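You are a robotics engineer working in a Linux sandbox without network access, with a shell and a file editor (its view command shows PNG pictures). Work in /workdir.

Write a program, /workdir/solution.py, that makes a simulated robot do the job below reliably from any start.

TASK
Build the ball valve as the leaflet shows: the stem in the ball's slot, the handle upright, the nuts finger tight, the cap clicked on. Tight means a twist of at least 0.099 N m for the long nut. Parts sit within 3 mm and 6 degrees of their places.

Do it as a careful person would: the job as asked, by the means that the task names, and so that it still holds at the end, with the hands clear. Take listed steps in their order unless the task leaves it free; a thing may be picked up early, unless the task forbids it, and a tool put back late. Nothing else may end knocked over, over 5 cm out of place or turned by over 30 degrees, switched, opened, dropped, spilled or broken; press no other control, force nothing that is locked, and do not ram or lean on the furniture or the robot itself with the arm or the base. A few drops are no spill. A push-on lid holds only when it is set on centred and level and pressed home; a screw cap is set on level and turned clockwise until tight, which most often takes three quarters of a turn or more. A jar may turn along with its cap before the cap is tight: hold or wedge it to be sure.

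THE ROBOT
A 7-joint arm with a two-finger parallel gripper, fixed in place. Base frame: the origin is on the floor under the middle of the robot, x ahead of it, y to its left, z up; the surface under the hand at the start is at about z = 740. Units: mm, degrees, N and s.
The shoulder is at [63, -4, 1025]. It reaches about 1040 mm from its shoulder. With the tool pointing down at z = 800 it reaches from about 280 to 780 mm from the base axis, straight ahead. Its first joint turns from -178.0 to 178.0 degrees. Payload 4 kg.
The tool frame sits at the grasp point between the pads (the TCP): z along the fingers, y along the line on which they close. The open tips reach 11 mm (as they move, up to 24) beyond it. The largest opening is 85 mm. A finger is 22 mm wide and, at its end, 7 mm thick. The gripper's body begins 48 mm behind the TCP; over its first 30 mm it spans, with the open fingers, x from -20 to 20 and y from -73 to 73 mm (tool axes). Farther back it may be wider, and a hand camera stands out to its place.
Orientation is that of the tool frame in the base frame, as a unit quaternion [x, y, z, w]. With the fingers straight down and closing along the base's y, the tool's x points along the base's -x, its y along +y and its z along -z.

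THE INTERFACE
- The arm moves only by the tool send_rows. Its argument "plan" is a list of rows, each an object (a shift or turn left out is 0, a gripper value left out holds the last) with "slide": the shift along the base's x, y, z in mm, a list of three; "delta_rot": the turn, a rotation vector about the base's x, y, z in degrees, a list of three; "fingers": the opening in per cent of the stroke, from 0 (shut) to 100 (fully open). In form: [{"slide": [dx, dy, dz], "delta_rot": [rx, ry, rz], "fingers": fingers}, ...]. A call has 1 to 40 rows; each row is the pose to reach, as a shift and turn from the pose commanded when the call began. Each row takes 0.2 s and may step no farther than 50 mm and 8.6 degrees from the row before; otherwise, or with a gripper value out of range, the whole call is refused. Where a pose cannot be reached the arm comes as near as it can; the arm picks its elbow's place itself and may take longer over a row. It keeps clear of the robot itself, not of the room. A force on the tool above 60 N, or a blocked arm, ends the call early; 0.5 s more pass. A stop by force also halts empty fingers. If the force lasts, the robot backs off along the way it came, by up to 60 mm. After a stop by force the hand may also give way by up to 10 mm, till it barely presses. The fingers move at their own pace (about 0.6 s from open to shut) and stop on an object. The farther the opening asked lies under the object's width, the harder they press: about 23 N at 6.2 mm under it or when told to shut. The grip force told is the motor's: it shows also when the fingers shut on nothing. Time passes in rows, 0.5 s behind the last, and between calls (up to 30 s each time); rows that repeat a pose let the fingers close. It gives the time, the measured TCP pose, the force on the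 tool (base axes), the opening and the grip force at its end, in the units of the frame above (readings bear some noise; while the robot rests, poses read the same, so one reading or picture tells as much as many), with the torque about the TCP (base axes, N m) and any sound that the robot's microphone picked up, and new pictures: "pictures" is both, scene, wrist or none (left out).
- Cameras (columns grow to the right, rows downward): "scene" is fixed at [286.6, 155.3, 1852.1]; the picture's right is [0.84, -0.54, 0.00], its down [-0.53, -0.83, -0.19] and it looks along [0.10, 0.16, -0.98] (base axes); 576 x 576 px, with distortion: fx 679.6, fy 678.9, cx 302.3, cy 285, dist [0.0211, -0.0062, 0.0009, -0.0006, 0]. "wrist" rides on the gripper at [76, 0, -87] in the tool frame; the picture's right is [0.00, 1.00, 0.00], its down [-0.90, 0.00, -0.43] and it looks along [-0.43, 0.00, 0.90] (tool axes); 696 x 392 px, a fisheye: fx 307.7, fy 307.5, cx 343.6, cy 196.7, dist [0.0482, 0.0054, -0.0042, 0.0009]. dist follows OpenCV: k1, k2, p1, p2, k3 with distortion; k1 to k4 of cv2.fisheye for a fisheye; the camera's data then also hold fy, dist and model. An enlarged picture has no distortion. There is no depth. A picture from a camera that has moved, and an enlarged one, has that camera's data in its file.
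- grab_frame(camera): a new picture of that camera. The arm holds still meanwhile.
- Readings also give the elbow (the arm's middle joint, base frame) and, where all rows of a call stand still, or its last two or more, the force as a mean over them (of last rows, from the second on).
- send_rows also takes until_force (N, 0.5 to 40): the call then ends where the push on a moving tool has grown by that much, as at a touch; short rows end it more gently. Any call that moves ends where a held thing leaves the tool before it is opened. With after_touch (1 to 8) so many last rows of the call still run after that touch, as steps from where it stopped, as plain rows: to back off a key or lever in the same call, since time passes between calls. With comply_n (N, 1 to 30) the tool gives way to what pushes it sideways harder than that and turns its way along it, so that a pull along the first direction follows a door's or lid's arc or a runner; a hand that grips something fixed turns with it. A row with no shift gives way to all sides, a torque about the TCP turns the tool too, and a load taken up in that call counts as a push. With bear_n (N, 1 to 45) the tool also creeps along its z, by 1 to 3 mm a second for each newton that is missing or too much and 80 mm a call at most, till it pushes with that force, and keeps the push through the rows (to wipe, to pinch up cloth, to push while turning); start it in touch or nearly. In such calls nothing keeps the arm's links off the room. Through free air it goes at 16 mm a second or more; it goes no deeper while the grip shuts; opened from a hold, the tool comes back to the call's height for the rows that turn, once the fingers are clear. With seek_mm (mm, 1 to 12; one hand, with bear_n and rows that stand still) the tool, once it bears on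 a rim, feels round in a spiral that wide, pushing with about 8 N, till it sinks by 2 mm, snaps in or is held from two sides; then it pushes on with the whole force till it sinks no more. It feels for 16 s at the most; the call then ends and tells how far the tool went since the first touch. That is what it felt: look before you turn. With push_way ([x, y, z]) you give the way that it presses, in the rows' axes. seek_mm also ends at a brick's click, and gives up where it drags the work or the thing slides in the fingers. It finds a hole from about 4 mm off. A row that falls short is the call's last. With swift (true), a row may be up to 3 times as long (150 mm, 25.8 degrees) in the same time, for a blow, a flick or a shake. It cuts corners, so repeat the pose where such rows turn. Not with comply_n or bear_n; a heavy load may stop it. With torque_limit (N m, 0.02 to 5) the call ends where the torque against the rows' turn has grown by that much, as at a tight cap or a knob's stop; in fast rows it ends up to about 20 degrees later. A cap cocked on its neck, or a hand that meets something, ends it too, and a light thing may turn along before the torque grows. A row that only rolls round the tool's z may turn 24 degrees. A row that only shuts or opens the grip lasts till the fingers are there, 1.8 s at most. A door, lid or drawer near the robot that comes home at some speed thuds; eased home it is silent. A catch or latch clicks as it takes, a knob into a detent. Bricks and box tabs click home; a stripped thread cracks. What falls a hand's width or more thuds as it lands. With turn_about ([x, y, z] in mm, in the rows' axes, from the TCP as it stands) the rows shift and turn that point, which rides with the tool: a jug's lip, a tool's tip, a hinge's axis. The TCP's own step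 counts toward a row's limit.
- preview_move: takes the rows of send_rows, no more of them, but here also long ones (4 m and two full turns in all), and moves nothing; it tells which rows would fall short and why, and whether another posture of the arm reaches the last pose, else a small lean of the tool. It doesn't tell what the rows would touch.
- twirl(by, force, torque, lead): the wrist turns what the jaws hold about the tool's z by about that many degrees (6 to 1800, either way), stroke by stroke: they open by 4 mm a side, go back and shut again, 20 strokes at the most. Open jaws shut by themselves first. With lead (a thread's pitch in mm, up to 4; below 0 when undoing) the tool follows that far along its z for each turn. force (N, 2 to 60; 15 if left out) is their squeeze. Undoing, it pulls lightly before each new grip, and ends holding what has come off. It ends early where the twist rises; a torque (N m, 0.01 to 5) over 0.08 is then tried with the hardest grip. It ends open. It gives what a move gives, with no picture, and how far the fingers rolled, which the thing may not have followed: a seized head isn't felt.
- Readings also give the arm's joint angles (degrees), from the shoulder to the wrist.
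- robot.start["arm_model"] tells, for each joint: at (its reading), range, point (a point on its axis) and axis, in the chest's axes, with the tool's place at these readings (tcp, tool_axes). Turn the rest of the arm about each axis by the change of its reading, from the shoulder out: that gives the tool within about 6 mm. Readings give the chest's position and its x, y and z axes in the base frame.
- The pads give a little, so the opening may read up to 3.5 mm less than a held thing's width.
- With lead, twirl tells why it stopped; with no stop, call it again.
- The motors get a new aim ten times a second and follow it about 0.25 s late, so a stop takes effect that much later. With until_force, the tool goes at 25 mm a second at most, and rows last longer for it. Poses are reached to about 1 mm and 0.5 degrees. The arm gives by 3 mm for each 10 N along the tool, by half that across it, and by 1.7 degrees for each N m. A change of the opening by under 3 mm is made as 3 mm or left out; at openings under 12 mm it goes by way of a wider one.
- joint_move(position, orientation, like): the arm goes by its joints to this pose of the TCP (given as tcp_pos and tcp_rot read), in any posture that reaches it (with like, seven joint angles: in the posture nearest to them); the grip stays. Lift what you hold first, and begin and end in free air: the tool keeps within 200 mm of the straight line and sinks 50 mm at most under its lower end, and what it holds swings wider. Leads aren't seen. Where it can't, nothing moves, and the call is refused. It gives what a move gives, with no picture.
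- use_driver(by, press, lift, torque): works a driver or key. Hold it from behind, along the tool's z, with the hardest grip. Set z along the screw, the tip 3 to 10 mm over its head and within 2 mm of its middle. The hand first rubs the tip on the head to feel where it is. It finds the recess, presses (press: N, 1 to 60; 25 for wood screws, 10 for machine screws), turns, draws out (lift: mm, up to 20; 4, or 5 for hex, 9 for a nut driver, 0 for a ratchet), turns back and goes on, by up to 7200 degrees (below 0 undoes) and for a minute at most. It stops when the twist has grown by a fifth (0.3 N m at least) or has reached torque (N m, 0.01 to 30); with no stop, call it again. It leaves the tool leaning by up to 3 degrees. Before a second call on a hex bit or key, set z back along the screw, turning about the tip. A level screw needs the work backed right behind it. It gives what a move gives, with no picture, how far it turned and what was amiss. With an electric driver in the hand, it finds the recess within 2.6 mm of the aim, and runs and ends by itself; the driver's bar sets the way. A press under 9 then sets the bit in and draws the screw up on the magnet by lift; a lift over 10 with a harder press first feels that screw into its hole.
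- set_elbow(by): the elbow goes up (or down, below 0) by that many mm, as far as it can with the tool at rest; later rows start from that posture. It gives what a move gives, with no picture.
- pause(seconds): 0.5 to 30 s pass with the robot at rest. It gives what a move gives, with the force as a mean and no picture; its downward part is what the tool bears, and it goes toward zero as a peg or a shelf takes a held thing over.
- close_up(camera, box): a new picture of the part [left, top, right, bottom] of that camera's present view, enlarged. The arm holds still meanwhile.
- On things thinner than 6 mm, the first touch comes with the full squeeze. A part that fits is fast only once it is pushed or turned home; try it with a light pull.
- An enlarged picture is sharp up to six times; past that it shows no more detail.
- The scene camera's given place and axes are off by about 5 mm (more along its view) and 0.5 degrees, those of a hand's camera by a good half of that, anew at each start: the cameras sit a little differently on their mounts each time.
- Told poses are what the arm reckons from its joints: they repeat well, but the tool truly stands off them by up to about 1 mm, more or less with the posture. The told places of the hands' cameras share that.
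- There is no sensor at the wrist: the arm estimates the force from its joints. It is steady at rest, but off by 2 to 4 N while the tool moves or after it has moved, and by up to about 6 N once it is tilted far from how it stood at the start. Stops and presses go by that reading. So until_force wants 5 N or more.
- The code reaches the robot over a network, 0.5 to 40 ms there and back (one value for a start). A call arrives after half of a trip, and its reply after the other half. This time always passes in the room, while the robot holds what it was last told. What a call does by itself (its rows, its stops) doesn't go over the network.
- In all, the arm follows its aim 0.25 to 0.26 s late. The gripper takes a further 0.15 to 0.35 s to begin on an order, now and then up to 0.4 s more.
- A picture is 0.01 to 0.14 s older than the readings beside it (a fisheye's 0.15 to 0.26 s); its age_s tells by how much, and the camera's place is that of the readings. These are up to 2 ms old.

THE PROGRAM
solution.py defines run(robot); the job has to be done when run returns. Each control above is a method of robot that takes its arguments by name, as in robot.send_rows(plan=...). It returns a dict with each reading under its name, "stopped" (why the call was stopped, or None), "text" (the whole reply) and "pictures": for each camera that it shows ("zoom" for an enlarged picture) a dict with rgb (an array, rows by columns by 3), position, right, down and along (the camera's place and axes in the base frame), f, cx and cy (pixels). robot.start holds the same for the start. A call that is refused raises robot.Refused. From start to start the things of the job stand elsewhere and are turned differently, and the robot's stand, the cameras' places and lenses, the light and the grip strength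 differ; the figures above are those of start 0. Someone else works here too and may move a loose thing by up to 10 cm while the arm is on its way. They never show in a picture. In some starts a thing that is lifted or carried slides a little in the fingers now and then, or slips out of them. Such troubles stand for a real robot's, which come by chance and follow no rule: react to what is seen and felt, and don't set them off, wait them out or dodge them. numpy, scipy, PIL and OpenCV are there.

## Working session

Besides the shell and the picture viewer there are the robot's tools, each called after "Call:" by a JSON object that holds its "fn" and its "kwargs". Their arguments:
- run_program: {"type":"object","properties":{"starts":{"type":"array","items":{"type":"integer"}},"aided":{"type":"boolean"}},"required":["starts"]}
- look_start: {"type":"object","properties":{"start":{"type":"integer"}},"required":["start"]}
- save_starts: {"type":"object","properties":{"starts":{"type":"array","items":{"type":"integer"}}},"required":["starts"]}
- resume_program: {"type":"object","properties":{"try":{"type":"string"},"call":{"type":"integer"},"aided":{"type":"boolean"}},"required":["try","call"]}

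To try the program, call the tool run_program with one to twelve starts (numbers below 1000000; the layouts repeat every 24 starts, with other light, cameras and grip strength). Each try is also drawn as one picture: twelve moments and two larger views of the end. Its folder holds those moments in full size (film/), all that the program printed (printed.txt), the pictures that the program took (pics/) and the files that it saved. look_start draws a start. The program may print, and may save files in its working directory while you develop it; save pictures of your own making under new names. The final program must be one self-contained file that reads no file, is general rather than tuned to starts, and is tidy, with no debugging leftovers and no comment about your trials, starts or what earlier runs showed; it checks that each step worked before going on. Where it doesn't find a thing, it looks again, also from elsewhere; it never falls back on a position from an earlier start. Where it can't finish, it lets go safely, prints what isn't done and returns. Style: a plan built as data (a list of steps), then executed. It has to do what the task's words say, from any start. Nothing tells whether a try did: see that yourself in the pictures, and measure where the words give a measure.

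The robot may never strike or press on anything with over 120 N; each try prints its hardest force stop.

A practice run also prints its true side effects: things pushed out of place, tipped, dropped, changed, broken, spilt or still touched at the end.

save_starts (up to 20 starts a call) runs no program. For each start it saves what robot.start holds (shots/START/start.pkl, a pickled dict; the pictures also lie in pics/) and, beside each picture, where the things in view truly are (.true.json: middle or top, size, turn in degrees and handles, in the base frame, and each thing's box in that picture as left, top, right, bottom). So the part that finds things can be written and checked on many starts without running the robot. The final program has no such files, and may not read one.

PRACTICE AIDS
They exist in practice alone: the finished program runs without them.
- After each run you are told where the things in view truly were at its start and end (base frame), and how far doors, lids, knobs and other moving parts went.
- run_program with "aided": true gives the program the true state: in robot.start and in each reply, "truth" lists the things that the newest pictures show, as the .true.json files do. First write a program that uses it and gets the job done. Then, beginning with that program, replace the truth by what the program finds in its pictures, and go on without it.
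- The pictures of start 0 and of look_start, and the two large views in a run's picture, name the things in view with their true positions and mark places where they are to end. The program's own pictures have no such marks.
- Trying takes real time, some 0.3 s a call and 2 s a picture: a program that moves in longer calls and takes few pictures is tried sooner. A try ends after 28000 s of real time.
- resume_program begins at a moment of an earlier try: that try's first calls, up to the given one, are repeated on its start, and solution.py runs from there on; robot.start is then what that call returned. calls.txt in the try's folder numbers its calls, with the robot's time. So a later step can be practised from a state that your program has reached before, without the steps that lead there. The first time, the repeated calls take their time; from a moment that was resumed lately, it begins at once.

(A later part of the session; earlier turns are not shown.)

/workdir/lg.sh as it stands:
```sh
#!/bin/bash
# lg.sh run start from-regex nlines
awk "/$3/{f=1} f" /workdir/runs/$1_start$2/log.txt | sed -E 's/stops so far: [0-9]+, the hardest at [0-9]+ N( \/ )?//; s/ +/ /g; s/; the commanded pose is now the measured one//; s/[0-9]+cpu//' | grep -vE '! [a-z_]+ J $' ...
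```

Call:
{"fn": "run_program", "kwargs": {"starts": [73,74,76,77,78,80,81,83], "aided": true}}

```text
start 73: the program ran to its end; ended at 2470 s after 1056 calls; force stops 0; side effects: none; picture: runs/039_start73/film.png
truly, at the start (base frame, mm): body seal middle [353.0, 531.0, 755.0], turned -45.0 degrees; body seal middle [298.0, 586.0, 755.0], turned -45.0 degrees; ball seat middle [473.0, 496.0, 746.0], turned -6.0 degrees; ball seat middle [290.0, 462.0, 745.0], turned -38.0 degrees; slotted ball middle [167.0, 597.0, 756.0], turned 83.0 degrees; centre body middle [366.0, 239.0, 763.0], turned 57.0 degrees; upper valve end middle [161.0, 399.0, 755.0], turned 5.0 degrees; stud washer middle [558.0, 262.0, 747.0], turned -47.0 degrees; stud washer middle [623.0, 233.0, 747.0], turned -49.0 degrees; stud washer middle [665.0, 226.0, 755.0], turned -45.0 degrees; stud washer middle [700.0, 191.0, 755.0], turned -45.0 degrees; valve stem middle [482.0, 166.0, 752.0], turned -41.0 degrees; gland ring middle [512.0, 146.0, 757.0], turned -45.0 degrees; wing handle middle [549.0, 109.0, 781.0], turned -45.0 degrees; long nut middle [360.0, 452.0, 746.0], turned -101.0 degrees; long nut middle [558.0, -5.0, 746.0], turned 154.0 degrees
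truly, at the end (base frame, mm): body seal middle [435.0, 365.0, 779.0], turned -45.0 degrees; centre body middle [432.0, 361.0, 804.0], turned -44.0 degrees; upper valve end middle [435.0, 364.0, 836.0], turned -44.0 degrees; stud washer middle [436.0, 323.0, 838.0], turned -80.0 degrees; stud washer middle [394.0, 363.0, 838.0], turned -54.0 degrees; valve stem middle [404.0, 332.0, 802.0], turned 136.0 degrees; gland ring middle [399.0, 327.0, 802.0], turned 135.0 degrees; wing handle middle [393.0, 321.0, 801.0], turned 135.0 degrees; long nut middle [476.0, 364.0, 851.0], turned 119.0 degrees; long nut middle [435.0, 323.0, 851.0], turned -54.0 degrees; long nut middle [435.0, 405.0, 851.0], turned -61.0 degrees; long nut middle [394.0, 364.0, 851.0], turned 122.0 degrees; stem cap middle [385.0, 313.0, 801.0], turned -45.0 degrees
ball, slot to the front: the ball slipped out of the fingers
stem: the stem slipped out of the fingers
upper seal: the seal slipped out of the fingers
washer 1: the fingers did not get hold of the washer
washer 4: the fingers did not get hold of the washer
The valve is built.

start 74: the program ran to its end; ended at 1695 s after 836 calls; force stops 0; side effects: none; picture: runs/039_start74/film.png
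truly, at the start (base frame, mm): body seal middle [317.0, 566.0, 755.0], turned -45.0 degrees; body seal middle [262.0, 622.0, 755.0], turned -45.0 degrees; ball seat middle [221.0, 342.0, 746.0], turned -57.0 degrees; ball seat middle [224.0, 555.0, 745.0], turned -70.0 degrees; slotted ball middle [166.0, 673.0, 756.0], turned 64.0 degrees; centre body middle [261.0, 458.0, 763.0], turned -125.0 degrees; upper valve end middle [95.0, 456.0, 755.0], turned -83.0 degrees; stud washer middle [559.0, 332.0, 755.0], turned -45.0 degrees; stud washer middle [535.0, 298.0, 747.0], turned -56.0 degrees; stud washer middle [633.0, 243.0, 747.0], turned -46.0 degrees; stud washer middle [602.0, 286.0, 747.0], turned -57.0 degrees; valve stem middle [436.0, 214.0, 752.0], turned -45.0 degrees; gland ring middle [477.0, 181.0, 757.0], turned -45.0 degrees; wing handle middle [513.0, 144.0, 781.0], turned -45.0 degrees; long nut middle [429.0, 526.0, 746.0], turned 164.0 degrees; long nut middle [401.0, 233.0, 750.0], turned 141.0 degrees
truly, at the end (base frame, mm): slotted ball middle [400.0, 400.0, 803.0], turned -44.0 degrees; centre body middle [397.0, 397.0, 804.0], turned -45.0 degrees; upper valve end middle [400.0, 399.0, 836.0], turned -45.0 degrees; stud washer middle [399.0, 440.0, 838.0], turned 85.0 degrees; stud washer middle [358.0, 399.0, 838.0], turned -107.0 degrees; stud washer middle [399.0, 359.0, 838.0], turned -159.0 degrees; stud washer middle [441.0, 400.0, 838.0], turned -165.0 degrees; valve stem middle [368.0, 367.0, 802.0], turned -45.0 degrees; gland ring middle [477.0, 181.0, 757.0], turned -45.0 degrees; wing handle middle [513.0, 144.0, 781.0], turned -45.0 degrees; long nut middle [429.0, 526.0, 746.0], turned 164.0 degrees; long nut middle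 [400.0, 441.0, 851.0], turned 74.0 degrees; long nut middle [612.0, 10.0, 746.0], turned 26.0 degrees; long nut middle [400.0, 359.0, 851.0], turned -150.0 degrees; stem cap middle [551.0, 127.0, 754.0], turned -55.0 degrees
washer 1: the fingers did not get hold of the washer
washer 3: the fingers did not get hold of the washer
washer 3: the fingers did not get hold of the washer
washer 3: the fingers did not get hold of the washer
washer 4: the fingers did not get hold of the washer
washer 4: the fingers did not get hold of the washer
nut 2: the nut has been moved
nut 3: the nut has been moved
nut 3: the nut has been moved
nut 3: the nut has been moved
nut 3: the nut has been moved
nut 3: the nut has been moved
nut 3: the nut has been moved
nut 3: the nut has been moved

start 76: the program ran to its end; ended at 2392 s after 1006 calls; force stops 0; side effects: none; picture: runs/039_start76/film.png
truly, at the start (base frame, mm): body seal middle [248.0, 639.0, 755.0], turned -49.0 degrees; body seal middle [192.0, 692.0, 755.0], turned -45.0 degrees; ball seat middle [221.0, 300.0, 746.0], turned -59.0 degrees; ball seat middle [193.0, 568.0, 745.0], turned -73.0 degrees; slotted ball middle [251.0, 409.0, 756.0], turned 147.0 degrees; centre body middle [348.0, 588.0, 763.0], turned 28.0 degrees; upper valve end middle [132.0, 464.0, 755.0], turned -89.0 degrees; stud washer middle [466.0, 368.0, 747.0], turned -26.0 degrees; stud washer middle [502.0, 332.0, 747.0], turned -53.0 degrees; stud washer middle [559.0, 332.0, 755.0], turned -45.0 degrees; stud washer middle [595.0, 296.0, 755.0], turned -48.0 degrees; valve stem middle [366.0, 285.0, 752.0], turned -45.0 degrees; gland ring middle [406.0, 252.0, 757.0], turned -45.0 degrees; wing handle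 middle [443.0, 215.0, 781.0], turned -45.0 degrees; long nut middle [669.0, 256.0, 746.0], turned 31.0 degrees; long nut middle [542.0, 289.0, 752.0], turned 160.0 degrees
truly, at the end (base frame, mm): body seal middle [329.0, 471.0, 779.0], turned -24.0 degrees; centre body middle [326.0, 467.0, 804.0], turned -45.0 degrees; upper valve end middle [329.0, 471.0, 836.0], turned -135.0 degrees; stud washer middle [288.0, 469.0, 838.0], turned -102.0 degrees; stud washer middle [328.0, 429.0, 838.0], turned 95.0 degrees; stud washer middle [370.0, 470.0, 838.0], turned -125.0 degrees; valve stem middle [298.0, 439.0, 802.0], turned -45.0 degrees; gland ring middle [293.0, 434.0, 802.0], turned 135.0 degrees; wing handle middle [286.0, 428.0, 801.0], turned 135.0 degrees; long nut middle [288.0, 470.0, 851.0], turned -177.0 degrees; long nut middle [329.0, 429.0, 851.0], turned -180.0 degrees; long nut middle [370.0, 470.0, 851.0], turned 171.0 degrees; long nut middle [329.0, 511.0, 851.0], turned -69.0 degrees; stem cap middle [278.0, 419.0, 801.0], turned -45.0 degrees
washer 1: the fingers did not get hold of the washer
washer 1: the fingers did not get hold of the washer
washer 2: the washer has slid in the fingers
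The valve is built.

start 77: the program ran to its end; ended at 2298 s after 953 calls; force stops 0; side effects: none; picture: runs/039_start77/film.png
truly, at the start (base frame, mm): body seal middle [286.0, 666.0, 755.0], turned -47.0 degrees; body seal middle [227.0, 728.0, 755.0], turned -45.0 degrees; ball seat middle [324.0, 722.0, 746.0], turned -54.0 degrees; ball seat middle [173.0, 634.0, 745.0], turned -38.0 degrees; slotted ball middle [375.0, 616.0, 756.0], turned -140.0 degrees; centre body middle [217.0, 554.0, 763.0], turned -151.0 degrees; upper valve end middle [48.0, 620.0, 755.0], turned 89.0 degrees; stud washer middle [497.0, 418.0, 747.0], turned -50.0 degrees; stud washer middle [554.0, 379.0, 747.0], turned -42.0 degrees; stud washer middle [581.0, 335.0, 747.0], turned -39.0 degrees; stud washer middle [629.0, 332.0, 755.0], turned -45.0 degrees; valve stem middle [401.0, 320.0, 752.0], turned -45.0 degrees; gland ring middle [441.0, 287.0, 757.0], turned -45.0 degrees; wing handle middle [478.0, 250.0, 781.0], turned -45.0 degrees; long nut middle [370.0, 350.0, 746.0], turned 180.0 degrees; long nut middle [654.0, 264.0, 746.0], turned -19.0 degrees
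truly, at the end (base frame, mm): body seal middle [364.0, 506.0, 779.0], turned -85.0 degrees; centre body middle [361.0, 502.0, 804.0], turned -44.0 degrees; upper valve end middle [365.0, 505.0, 836.0], turned 135.0 degrees; stud washer middle [323.0, 506.0, 838.0], turned 78.0 degrees; stud washer middle [364.0, 464.0, 838.0], turned 15.0 degrees; valve stem middle [333.0, 473.0, 802.0], turned -44.0 degrees; gland ring middle [328.0, 469.0, 802.0], turned 135.0 degrees; wing handle middle [322.0, 462.0, 801.0], turned 135.0 degrees; long nut middle [364.0, 465.0, 851.0], turned 125.0 degrees; long nut middle [405.0, 506.0, 851.0], turned 120.0 degrees; long nut middle [364.0, 547.0, 851.0], turned -1.0 degrees; long nut middle [323.0, 506.0, 851.0], turned 3.0 degrees; stem cap middle [314.0, 454.0, 801.0], turned -44.0 degrees
stem: the fingers did not get hold of the stem
upper seal: something lies where the seal was to be put down
The valve is built.

start 78: the program ran to its end; ended at 724 s after 453 calls; force stops 0; side effects: none; picture: runs/039_start78/film.png
truly, at the start (base frame, mm): body seal middle [579.0, 117.0, 755.0], turned -91.0 degrees; body seal middle [575.0, 204.0, 755.0], turned -90.0 degrees; ball seat middle [344.0, 134.0, 746.0], turned -22.0 degrees; ball seat middle [497.0, 202.0, 745.0], turned -64.0 degrees; slotted ball middle [446.0, 78.0, 756.0], turned 110.0 degrees; centre body middle [329.0, -107.0, 763.0], turned -70.0 degrees; upper valve end middle [344.0, 288.0, 755.0], turned -5.0 degrees; stud washer middle [580.0, -210.0, 755.0], turned -90.0 degrees; stud washer middle [558.0, -274.0, 747.0], turned -94.0 degrees; stud washer middle [562.0, -310.0, 753.0], turned -94.0 degrees; stud washer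 middle [580.0, -360.0, 755.0], turned -90.0 degrees; valve stem middle [410.0, -207.0, 752.0], turned -90.0 degrees; gland ring middle [415.0, -259.0, 757.0], turned -90.0 degrees; wing handle middle [415.0, -311.0, 781.0], turned -90.0 degrees; long nut middle [636.0, -86.0, 746.0], turned -38.0 degrees; long nut middle [473.0, -185.0, 746.0], turned 0.0 degrees
truly, at the end (base frame, mm): body seal middle [515.0, -50.0, 779.0], turned -116.0 degrees; body seal middle [516.0, -50.0, 826.0], turned -90.0 degrees; ball seat middle [515.0, -49.0, 820.0], turned -66.0 degrees; slotted ball middle [516.0, -50.0, 803.0], turned -89.0 degrees; centre body middle [511.0, -50.0, 804.0], turned -90.0 degrees; upper valve end middle [272.0, -41.0, 755.0], turned -180.0 degrees; stud washer middle [580.0, -210.0, 755.0], turned -90.0 degrees; stud washer middle [558.0, -274.0, 747.0], turned -94.0 degrees; stud washer middle [562.0, -310.0, 753.0], turned -94.0 degrees; stud washer middle [580.0, -360.0, 755.0], turned -90.0 degrees; valve stem middle [470.0, -51.0, 802.0], turned -89.0 degrees; gland ring middle [415.0, -259.0, 757.0], turned -90.0 degrees; wing handle middle [415.0, -311.0, 781.0], turned -90.0 degrees; long nut middle [636.0, -86.0, 746.0], turned -38.0 degrees; long nut middle [473.0, -185.0, 746.0], turned 0.0 degrees; long nut middle [424.0, -453.0, 746.0], turned -114.0 degrees
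upper end: the end slipped out of the fingers
upper end: the end cannot be gripped where it lies
upper end: the end cannot be gripped where it lies
upper end: the end cannot be gripped where it lies
upper end: the end cannot be gripped where it lies
upper end: the end cannot be gripped where it lies
upper end: the end cannot be gripped where it lies

start 80: the program ran to its end; ended at 743 s after 377 calls; force stops 0; side effects: none; picture: runs/039_start80/film.png
truly, at the start (base frame, mm): body seal middle [256.0, 636.0, 755.0], turned -47.0 degrees; body seal middle [191.0, 692.0, 755.0], turned -45.0 degrees; ball seat middle [390.0, 560.0, 746.0], turned 21.0 degrees; ball seat middle [123.0, 652.0, 745.0], turned -43.0 degrees; slotted ball middle [119.0, 453.0, 756.0], turned -68.0 degrees; centre body middle [2.0, 703.0, 763.0], turned 64.0 degrees; upper valve end middle [103.0, 808.0, 755.0], turned 142.0 degrees; stud washer middle [470.0, 368.0, 747.0], turned -53.0 degrees; stud washer middle [523.0, 368.0, 755.0], turned -45.0 degrees; stud washer middle [551.0, 303.0, 747.0], turned -40.0 degrees; stud washer middle [594.0, 297.0, 755.0], turned -45.0 degrees; valve stem middle [366.0, 285.0, 752.0], turned -45.0 degrees; gland ring middle [406.0, 252.0, 757.0], turned -45.0 degrees; wing handle middle [443.0, 215.0, 781.0], turned -45.0 degrees; long nut middle [260.0, 374.0, 746.0], turned 5.0 degrees; long nut middle [253.0, 281.0, 746.0], turned 31.0 degrees
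truly, at the end (base frame, mm): body seal middle [329.0, 471.0, 779.0], turned -49.0 degrees; body seal middle [191.0, 692.0, 755.0], turned -45.0 degrees; ball seat middle [329.0, 470.0, 786.0], turned 16.0 degrees; ball seat middle [123.0, 652.0, 745.0], turned -43.0 degrees; slotted ball middle [329.0, 471.0, 803.0], turned -45.0 degrees; centre body middle [-50.0, 744.0, 778.0], turned 52.0 degrees; upper valve end middle [103.0, 808.0, 755.0], turned 142.0 degrees; stud washer middle [470.0, 368.0, 747.0], turned -53.0 degrees; stud washer middle [523.0, 368.0, 755.0], turned -45.0 degrees; stud washer middle [551.0, 303.0, 747.0], turned -40.0 degrees; stud washer middle [594.0, 297.0, 755.0], turned -45.0 degrees; valve stem middle [366.0, 285.0, 752.0], turned -45.0 degrees; gland ring middle [406.0, 252.0, 757.0], turned -45.0 degrees; wing handle middle [443.0, 215.0, 781.0], turned -45.0 degrees; long nut middle [260.0, 374.0, 746.0], turned 5.0 degrees; long nut middle [253.0, 281.0, 746.0], turned 31.0 degrees
centre body: the body slipped out of the fingers
centre body: no body was found
centre body: no body was found
centre body: no body was found
centre body: no body was found
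centre body: no body was found
centre body: no body was found

start 81: the program ran to its end; ended at 2462 s after 1047 calls; force stops 0; side effects: none; picture: runs/039_start81/film.png
truly, at the start (base frame, mm): body seal middle [575.0, 276.0, 755.0], turned -90.0 degrees; body seal middle [575.0, 354.0, 755.0], turned -90.0 degrees; ball seat middle [597.0, 202.0, 746.0], turned -117.0 degrees; ball seat middle [504.0, 286.0, 745.0], turned -90.0 degrees; slotted ball middle [309.0, 409.0, 756.0], turned -97.0 degrees; centre body middle [411.0, 500.0, 763.0], turned 129.0 degrees; upper valve end middle [385.0, 310.0, 755.0], turned 34.0 degrees; stud washer middle [536.0, -118.0, 747.0], turned -98.0 degrees; stud washer middle [570.0, -92.0, 747.0], turned -90.0 degrees; stud washer middle [535.0, -158.0, 747.0], turned -95.0 degrees; stud washer middle [568.0, -210.0, 755.0], turned -90.0 degrees; valve stem middle [410.0, -57.0, 752.0], turned -90.0 degrees; gland ring middle [415.0, -109.0, 757.0], turned -90.0 degrees; wing handle middle [415.0, -161.0, 781.0], turned -90.0 degrees; long nut middle [665.0, -108.0, 746.0], turned -169.0 degrees; long nut middle [426.0, 159.0, 746.0], turned -117.0 degrees
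truly, at the end (base frame, mm): body seal middle [516.0, 100.0, 779.0], turned -63.0 degrees; slotted ball middle [516.0, 100.0, 803.0], turned -90.0 degrees; centre body middle [511.0, 99.0, 804.0], turned -90.0 degrees; upper valve end middle [516.0, 100.0, 836.0], turned 90.0 degrees; stud washer middle [486.0, 70.0, 838.0], turned -30.0 degrees; stud washer middle [544.0, 71.0, 838.0], turned -24.0 degrees; stud washer middle [486.0, 129.0, 838.0], turned -100.0 degrees; valve stem middle [471.0, 99.0, 802.0], turned -90.0 degrees; gland ring middle [464.0, 99.0, 802.0], turned 90.0 degrees; wing handle middle [455.0, 100.0, 801.0], turned -90.0 degrees; long nut middle [486.0, 129.0, 851.0], turned 136.0 degrees; long nut middle [486.0, 71.0, 851.0], turned 79.0 degrees; long nut middle [544.0, 71.0, 851.0], turned 74.0 degrees; long nut middle [544.0, 129.0, 851.0], turned 13.0 degrees; stem cap middle [444.0, 99.0, 801.0], turned -90.0 degrees
washer 1: the fingers did not get hold of the washer
nut 3: the nut slipped out of the fingers
handle: the handle slipped out of the fingers
The valve is built.

start 83: the program ran to its end; ended at 894 s after 495 calls; force stops 0; side effects: bv seal on the floor; picture: runs/039_start83/film.png
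truly, at the start (base frame, mm): body seal middle [360.0, 607.0, 755.0], turned -43.0 degrees; body seal middle [299.0, 670.0, 755.0], turned -47.0 degrees; ball seat middle [282.0, 498.0, 746.0], turned 105.0 degrees; ball seat middle [222.0, 564.0, 745.0], turned -9.0 degrees; slotted ball middle [35.0, 563.0, 756.0], turned 173.0 degrees; centre body middle [356.0, 283.0, 763.0], turned -69.0 degrees; upper valve end middle [127.0, 494.0, 755.0], turned 3.0 degrees; stud washer middle [600.0, 354.0, 747.0], turned -56.0 degrees; stud washer middle [617.0, 278.0, 747.0], turned -50.0 degrees; stud washer middle [631.0, 333.0, 755.0], turned -40.0 degrees; stud washer middle [688.0, 270.0, 747.0], turned -35.0 degrees; valve stem middle [472.0, 250.0, 752.0], turned -45.0 degrees; gland ring middle [512.0, 216.0, 757.0], turned -45.0 degrees; wing handle middle [549.0, 180.0, 781.0], turned -45.0 degrees; long nut middle [312.0, 430.0, 746.0], turned -145.0 degrees; long nut middle [507.0, 166.0, 752.0], turned -117.0 degrees
truly, at the end (base frame, mm): body seal middle [434.0, 435.0, 779.0], turned -52.0 degrees; ball seat middle [435.0, 435.0, 786.0], turned 109.0 degrees; ball seat middle [435.0, 435.0, 820.0], turned -15.0 degrees; slotted ball middle [436.0, 435.0, 803.0], turned -45.0 degrees; centre body middle [432.0, 432.0, 804.0], turned -45.0 degrees; upper valve end middle [127.0, 494.0, 755.0], turned 3.0 degrees; stud washer middle [600.0, 354.0, 747.0], turned -56.0 degrees; stud washer middle [617.0, 278.0, 747.0], turned -50.0 degrees; stud washer middle [631.0, 333.0, 755.0], turned -40.0 degrees; stud washer middle [688.0, 270.0, 747.0], turned -35.0 degrees; valve stem middle [402.0, 402.0, 802.0], turned -45.0 degrees; gland ring middle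 [512.0, 216.0, 757.0], turned -45.0 degrees; wing handle middle [549.0, 180.0, 781.0], turned -45.0 degrees; long nut middle [312.0, 430.0, 746.0], turned 126.0 degrees; long nut middle [507.0, 166.0, 752.0], turned -117.0 degrees; long nut middle [712.0, 340.0, 746.0], turned 16.0 degrees
lower seal: the seal slipped out of the fingers
upper seal: the seal cannot be gripped where it lies
upper seal: the seal slipped out of the fingers
upper seal: the seal slipped out of the fingers
upper seal: no seal was found
upper seal: no seal was found
upper seal: no seal was found
upper seal: no seal was found
```

```bash
cd /workdir; for n in 73 76 77 81; do echo "--- $n"; grep -A60 "== 27 " runs/039_start$n/log.txt | grep -E "click|snap|inspect|FINAL (wing|valve|slotted|gland|upper|ball)|SETB|END" | cut -c1-150 | head -14; done
```

```text
--- 73
[1000 2390s] == 27 cap, clicked on
[1036 2439s]    ! send_rows heard: snap J 
[1037 2440s]  click 15  thud snap [  0.9 -71.5  62. ] [4.6  1.49 0.9 ] 18.4
[1045 2450s]  inspect cap True [0.81] coat [0.88 0.81] [ 1.1 -0.  -0.6  2.7  1.2  0.4]  s160
[1054 2467s]  inspect handle True [0.75] coat [0.05 0.95] [ 0.8 -0.1 -0.5  2.6  2.1  0.7] true-est [ 1.03 -0.55 -0.35] tilt 87 yaw -180 s161
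[1056 2470s]   FINAL ball seat [-0.4 -0.1 46.7] yaw 14 tilt 0 [780.0, 791.0]
[1056 2470s]   FINAL ball seat [ 0.3 -0.8 80.7] yaw 2 tilt 180 [815.0, 826.0]
[1056 2470s]   FINAL slotted ball [ 0.3  0.6 63.7] yaw 1 tilt 0 [787.0, 819.0]
[1056 2470s]   FINAL upper valve end [ 0.3 -0.8 96.7] yaw 1 tilt 0 [822.0, 851.0]
[1056 2470s]   FINAL valve stem [  1.  -45.4  62.7] yaw -179 tilt 93 [795.0, 810.0]
[1056 2470s]   FINAL gland ring [  1.  -52.5  62.7] yaw -180 tilt 87 [790.0, 813.0]
[1056 2470s]   FINAL wing handle [  1.  -61.   61.7] yaw -180 tilt 87 [766.0, 836.0]
[1056 2470s] END real 2954 cpu 209
--- 76
[942 2281s] == 27 cap, clicked on
[981 2339s]    ! send_rows heard: snap J 
[982 2341s]  click 15  snap [ -0.4 -72.1  62.6] [ 4.52 -1.   -2.6 ] 18.4
[992 2357s]  inspect cap True [0.84] coat [0.88 0.84] [ 0.7  0.2 -0.4  2.5  2.5  0.4]  s152
[1003 2383s]  inspect handle True [0.77] coat [0.04 0.92] [ 0.2  0.1 -0.2  2.3  2.7  0.5] true-est [ 0.08 -0.02 -1.29] tilt 87 yaw 180 s153
[1006 2392s]   FINAL ball seat [ 0.1  0.4 45.7] yaw -9 tilt 0 [780.0, 791.0]
[1006 2392s]   FINAL ball seat [ 0.1  0.4 79.7] yaw -23 tilt 180 [815.0, 826.0]
[1006 2392s]   FINAL slotted ball [ 0.1  0.4 62.7] yaw 0 tilt 0 [787.0, 819.0]
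[1006 2392s]   FINAL upper valve end [ 0.1  0.5 95.7] yaw -90 tilt 0 [821.0, 851.0]
[1006 2392s]   FINAL valve stem [  0.8 -44.2  61.8] yaw 0 tilt 93 [795.0, 810.0]
[1006 2392s]   FINAL gland ring [  0.8 -51.2  61.8] yaw 180 tilt 87 [789.0, 814.0]
[1006 2392s]   FINAL wing handle [  0.1 -60.4  60.8] yaw 180 tilt 87 [766.0, 836.0]
[1006 2392s] END real 2825 cpu 188
--- 77
[891 2192s] == 27 cap, clicked on
[929 2247s]    ! send_rows heard: snap J 
[930 2248s]  click 15  snap [  0.  -71.9  62.1] [ 0.85 -0.43  0.  ] 18.4
[939 2264s]  inspect cap True [0.83] coat [0.9 0.8] [ 1.1 -0.5 -0.5  2.5  2.7  0.5]  s140
[950 2290s]  inspect handle True [0.79] coat [0.03 0.96] [ 0.5 -0.5 -0.3  2.4  1.1  0.7] true-est [ 0.61 -1.05 -0.35] tilt 87 yaw 180 s141
[953 2298s]   FINAL ball seat [-0.7 -0.6 46.7] yaw -124 tilt 0 [780.0, 791.0]
[953 2298s]   FINAL ball seat [ 0.7 -0.6 80.7] yaw -4 tilt 180 [815.0, 826.0]
[953 2298s]   FINAL slotted ball [-0.   0.1 63.7] yaw 1 tilt 0 [787.0, 819.0]
[953 2298s]   FINAL upper valve end [ 0.7 -0.6 96.7] yaw 180 tilt 0 [822.0, 851.0]
[953 2298s]   FINAL valve stem [  0.6 -45.9  62.7] yaw 1 tilt 93 [795.0, 810.0]
[953 2298s]   FINAL gland ring [ -0.1 -52.3  62.7] yaw 180 tilt 87 [789.0, 814.0]
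[953 2298s]   FINAL wing handle [  0.6 -61.4  61.7] yaw 180 tilt 87 [767.0, 836.0]
[953 2298s] END real 2767 cpu 152
--- 81
[976 2340s] == 27 cap, clicked on
[1023 2412s]    ! send_rows heard: snap J 
[1024 2412s]  click 15  thud snap [  0.3 -71.3  61.8] [ 1.2 -0.5 -1. ] 18.5
[1033 2428s]  inspect cap True [0.8] coat [0.87 0.81] [ 0.8  0.3 -0.5  2.4 -0.3  0.1]  s163
[1044 2453s]  inspect handle True [0.78] coat [0.04 0.95] [ 0.4  0.2 -0.3  2.5  1.3  0.9] true-est [-0.98 -0.88 -1.18] tilt 93 yaw 0 s164
[1047 2462s]   FINAL ball seat [-1.  -0.3 45.8] yaw -26 tilt 0 [780.0, 791.0]
[1047 2462s]   FINAL ball seat [ 0.  -0.3 79.8] yaw 0 tilt 180 [815.0, 826.0]
[1047 2462s]   FINAL slotted ball [-1.  -0.3 62.8] yaw 0 tilt 0 [787.0, 819.0]
[1047 2462s]   FINAL upper valve end [-1.  -0.2 95.8] yaw -180 tilt 0 [822.0, 851.0]
[1047 2462s]   FINAL valve stem [  0.  -45.3  61.9] yaw 0 tilt 93 [795.0, 810.0]
[1047 2462s]   FINAL gland ring [  0.  -52.3  61.9] yaw -180 tilt 87 [791.0, 813.0]
[1047 2462s]   FINAL wing handle [ -1.  -61.3  60.9] yaw 0 tilt 93 [767.0, 836.0]
[1047 2462s] END real 2767 cpu 184
```

```bash
cd /workdir; ./lg.sh 039 74 "== 15 " 34 190; echo; ./lg.sh 039 78 "== 8 " 40 190
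```

```text
[742 1570s] == 15 nut 3
[746 1576s] spot nut [0.75]  s121
[749 1579s] measure nut 0.68 [408.1 -34.6 6.5 55.1 87.9 88. ] fits [0.77, 0.77, 0.32, 0.76, 0.77, 0.77, 0.77, 0.69] true-est [-437.57 64.22 103.55] tilt 0 yaw 119  s122
[749 1579s] plan_fit None 
[749 1579s] plan_fit None 
[749 1579s] plan_aside w15 s5.5 o25 pick yaw -165 tilt 40 roll 43 -> [ 375. -200. 12.] yaw -105 tilt -50 roll 141 
[749 1579s] plan_aside w15 s5.5 o25 pick yaw 116 tilt 0 roll -27 -> [ 425. -125. 6.5] yaw -165 tilt 0 roll 59 
[759 1595s] pick g37.8 0.75 moved [ 0.6 0. -0. 0. -0. 0. ] op 14.8 carry [-0.69 0. -0.16] s123
[761 1600s] guarded end off [0.3 0.2 1.6] F [1.98 0.85 2.3 ] part [ 425.3 -124.7 6.6]
[766 1606s] spot nut [0.62]  s124
[769 1609s] measure nut 0.61 [ 424.8 -124.2 6.5 15.3 -119.4 -119.5] fits [0.74, 0.74, 0.74, 0.73, 0.74, 0.74, 0.74, 0.72] true-est [-454.22 153.83 103.55] tilt 0 yaw 119  s125
[769 1609s] plan_fit None 
[769 1609s] plan_aside w15 s5.5 o25 pick yaw -165 tilt 40 roll 43 -> [ 375. -200. 12.] yaw -105 tilt -50 roll 141 
[772 1613s] pick SETBACK the nut has been moved [0.8] s126
[772 1613s] SETBACK the nut has been moved
[772 1613s] == retry 15 nut 3
[775 1617s] spot nut [0.63]  s127
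[778 1620s] measure nut 0.62 [ 424.8 -124.2 6.5 15.4 -119.3 -119.5] fits [0.73, 0.73, 0.73, 0.72, 0.73, 0.73, 0.72, 0.73] true-est [-454.2 153.86 103.55] tilt 0 yaw 119  s128
[778 1620s] plan_fit None 
[778 1620s] plan_fit w13 s-2 o23 pick yaw -135 tilt 0 roll 91 -> [ 29. 29. 110.7] yaw -150 tilt 0 roll 29 
[778 1620s] plan_aside w15 s5.5 o25 pick yaw -165 tilt 40 roll 43 -> [ 375. -200. 12.] yaw -105 tilt -50 roll 141 
[781 1624s] pick SETBACK the nut has been moved [0.81] s129
[781 1624s] SETBACK the nut has been moved
[781 1624s] == retry 15 nut 3
[784 1629s] spot nut [0.63]  s130
[787 1632s] measure nut 0.57 [ 424.7 -124.2 6.5 15.1 -119.5 -119.6] fits [0.68, 0.67, 0.67, 0.66, 0.67, 0.66, 0.67, 0.67] true-est [-454.17 153.89 103.55] tilt 0 yaw 119  s131
[787 1632s] plan_fit None 
[787 1632s] plan_fit w13 s-2 o23 pick yaw -135 tilt 0 roll 91 -> [ 29. 29. 110.7] yaw -150 tilt 0 roll 29 
[787 1632s] plan_aside w15 s5.5 o25 pick yaw -166 tilt 40 roll 43 -> [ 375. -200. 12.] yaw -105 tilt -50 roll 141 
[790 1637s] pick SETBACK the nut has been moved [0.81] s132
[790 1637s] SETBACK the nut has been moved
[790 1637s] == retry 15 nut 3
[793 1641s] spot nut [0.62]  s133
[796 1644s] measure nut 0.61 [ 424.8 -124.2 6.5 15.3 -119.4 -119.5] fits [0.73, 0.73, 0.72, 0.72, 0.73, 0.73, 0.72, 0.71] true-est [-454.27 153.85 103.55] tilt 0 yaw 119  s134

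[319 499s] == 8 upper end
[323 505s] spot end [0.66]  s046
[326 508s] measure end 0.59 [-337.4 -171.5 14.7 0. 0.1 85.5] fits [0.63, 0.63, 0.63, 0.59] true-est [-0.04 -0.75 1.62] tilt 0 yaw 85  s047
[326 508s] plan_fit w37.8 s5.2 o47.8 pick yaw 86 tilt 0 roll -140 -> [ 0. 0. 96.3] yaw 90 tilt -0 roll -84 
[336 520s] pick g36.9 0.7 moved [-0.1 -0.1 0. -0. -0. -0. ] op 36.8 carry [ 0.15 0. -0.72] s048
[337 522s] ! send_rows heard: thud / stopped in row 10: the held thing left the tool J 
[337 522s] SETBACK the end slipped out of the fingers
[337 522s] == retry 8 upper end
[340 525s] spot end []  s049
[343 530s] spot end [0.17, 0.04, 0.03, 0.03]  s050
[364 554s] spot end [0.51, 0.05, 0.04, 0.04, 0.04, 0.04]  
[364 554s] spot handle [0.55, 0.01, 0.01, 0.01, 0.01, 0.01]  
[364 554s] spot ring [0.67, 0.02, 0.02, 0.02, 0.01, 0.0]  
[364 554s] spot washer [0.86, 0.86, 0.83, 0.72, 0.28, 0.27]  
[364 554s] spot nut [0.83, 0.73, 0.63, 0.61, 0.5, 0.34]  
[364 554s] spot cap [0.37, 0.24, 0.23, 0.23, 0.22, 0.21]  
[364 554s] survey  end[-150, -214] handle[262, -99] ring[209, -100] washer[224, 42] washer[160, 68] washer[310, 67] washer[261, 49] nut[215, 5] nut[35, 122] nut[135, -41] nut[404, -90] cap[2
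[367 590s] spot end [0.6]  s051
[371 596s] measure end 0.52 [-149. -213.7 14.7 -119.4 -134.7 0.1] fits [0.53, 0.53, 0.53, 0.52] true-est [-0.35 4.65 9.45] tilt 168 yaw -86  s052
[371 596s] plan_fit None 
[371 596s] plan_aside None 
[371 596s] plan_shove (array([-219.4, -213.7, 26.8, -0. , 170.1, -0. ]), array([37. , -0. , -0.04])) 
[378 612s] SETBACK the end cannot be gripped where it lies
[378 612s] == retry 8 upper end
[382 617s] spot end [0.59]  s053
[385 621s] measure end 0.48 [-129.4 -215.1 14.7 -125.5 -129. 0.1] fits [0.51, 0.51, 0.51, 0.48] true-est [1.01 0.11 1.43] tilt 180 yaw -88  s054
[385 621s] plan_fit None 
[385 621s] plan_aside None 
[385 621s] plan_shove (array([-164.6, -154.2, 26.8, 85.6, 148.3, -7.6]), array([ 18.5 , -32.04, -0.01])) 
[391 631s] SETBACK the end cannot be gripped where it lies
[391 631s] == retry 8 upper end
[394 636s] spot end [0.6]  s055
[397 640s] measure end 0.52 [-118.1 -234.4 14.7 -110.5 -142. 0.1] fits [0.54, 0.54, 0.54, 0.52] true-est [ 0.71 -0.66 1.43] tilt 180 yaw -76  s056
[397 640s] plan_fit None 
[397 640s] plan_aside None 
[397 640s] plan_shove (array([-188.5, -234.3, 26.8, -0. , 170.1, -0. ]), array([37. , -0. , -0.04])) 
[403 649s] SETBACK the end cannot be gripped where it lies
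[403 649s] == retry 8 upper end
[406 653s] spot end [0.59]  s057
[409 657s] measure end 0.5 [ -99. -235.8 14.7 -120.7 -133.5 0.1] fits [0.52, 0.51, 0.51, 0.5] true-est [ 0.63 -0.19 1.41] tilt 180 yaw -84  s058
```

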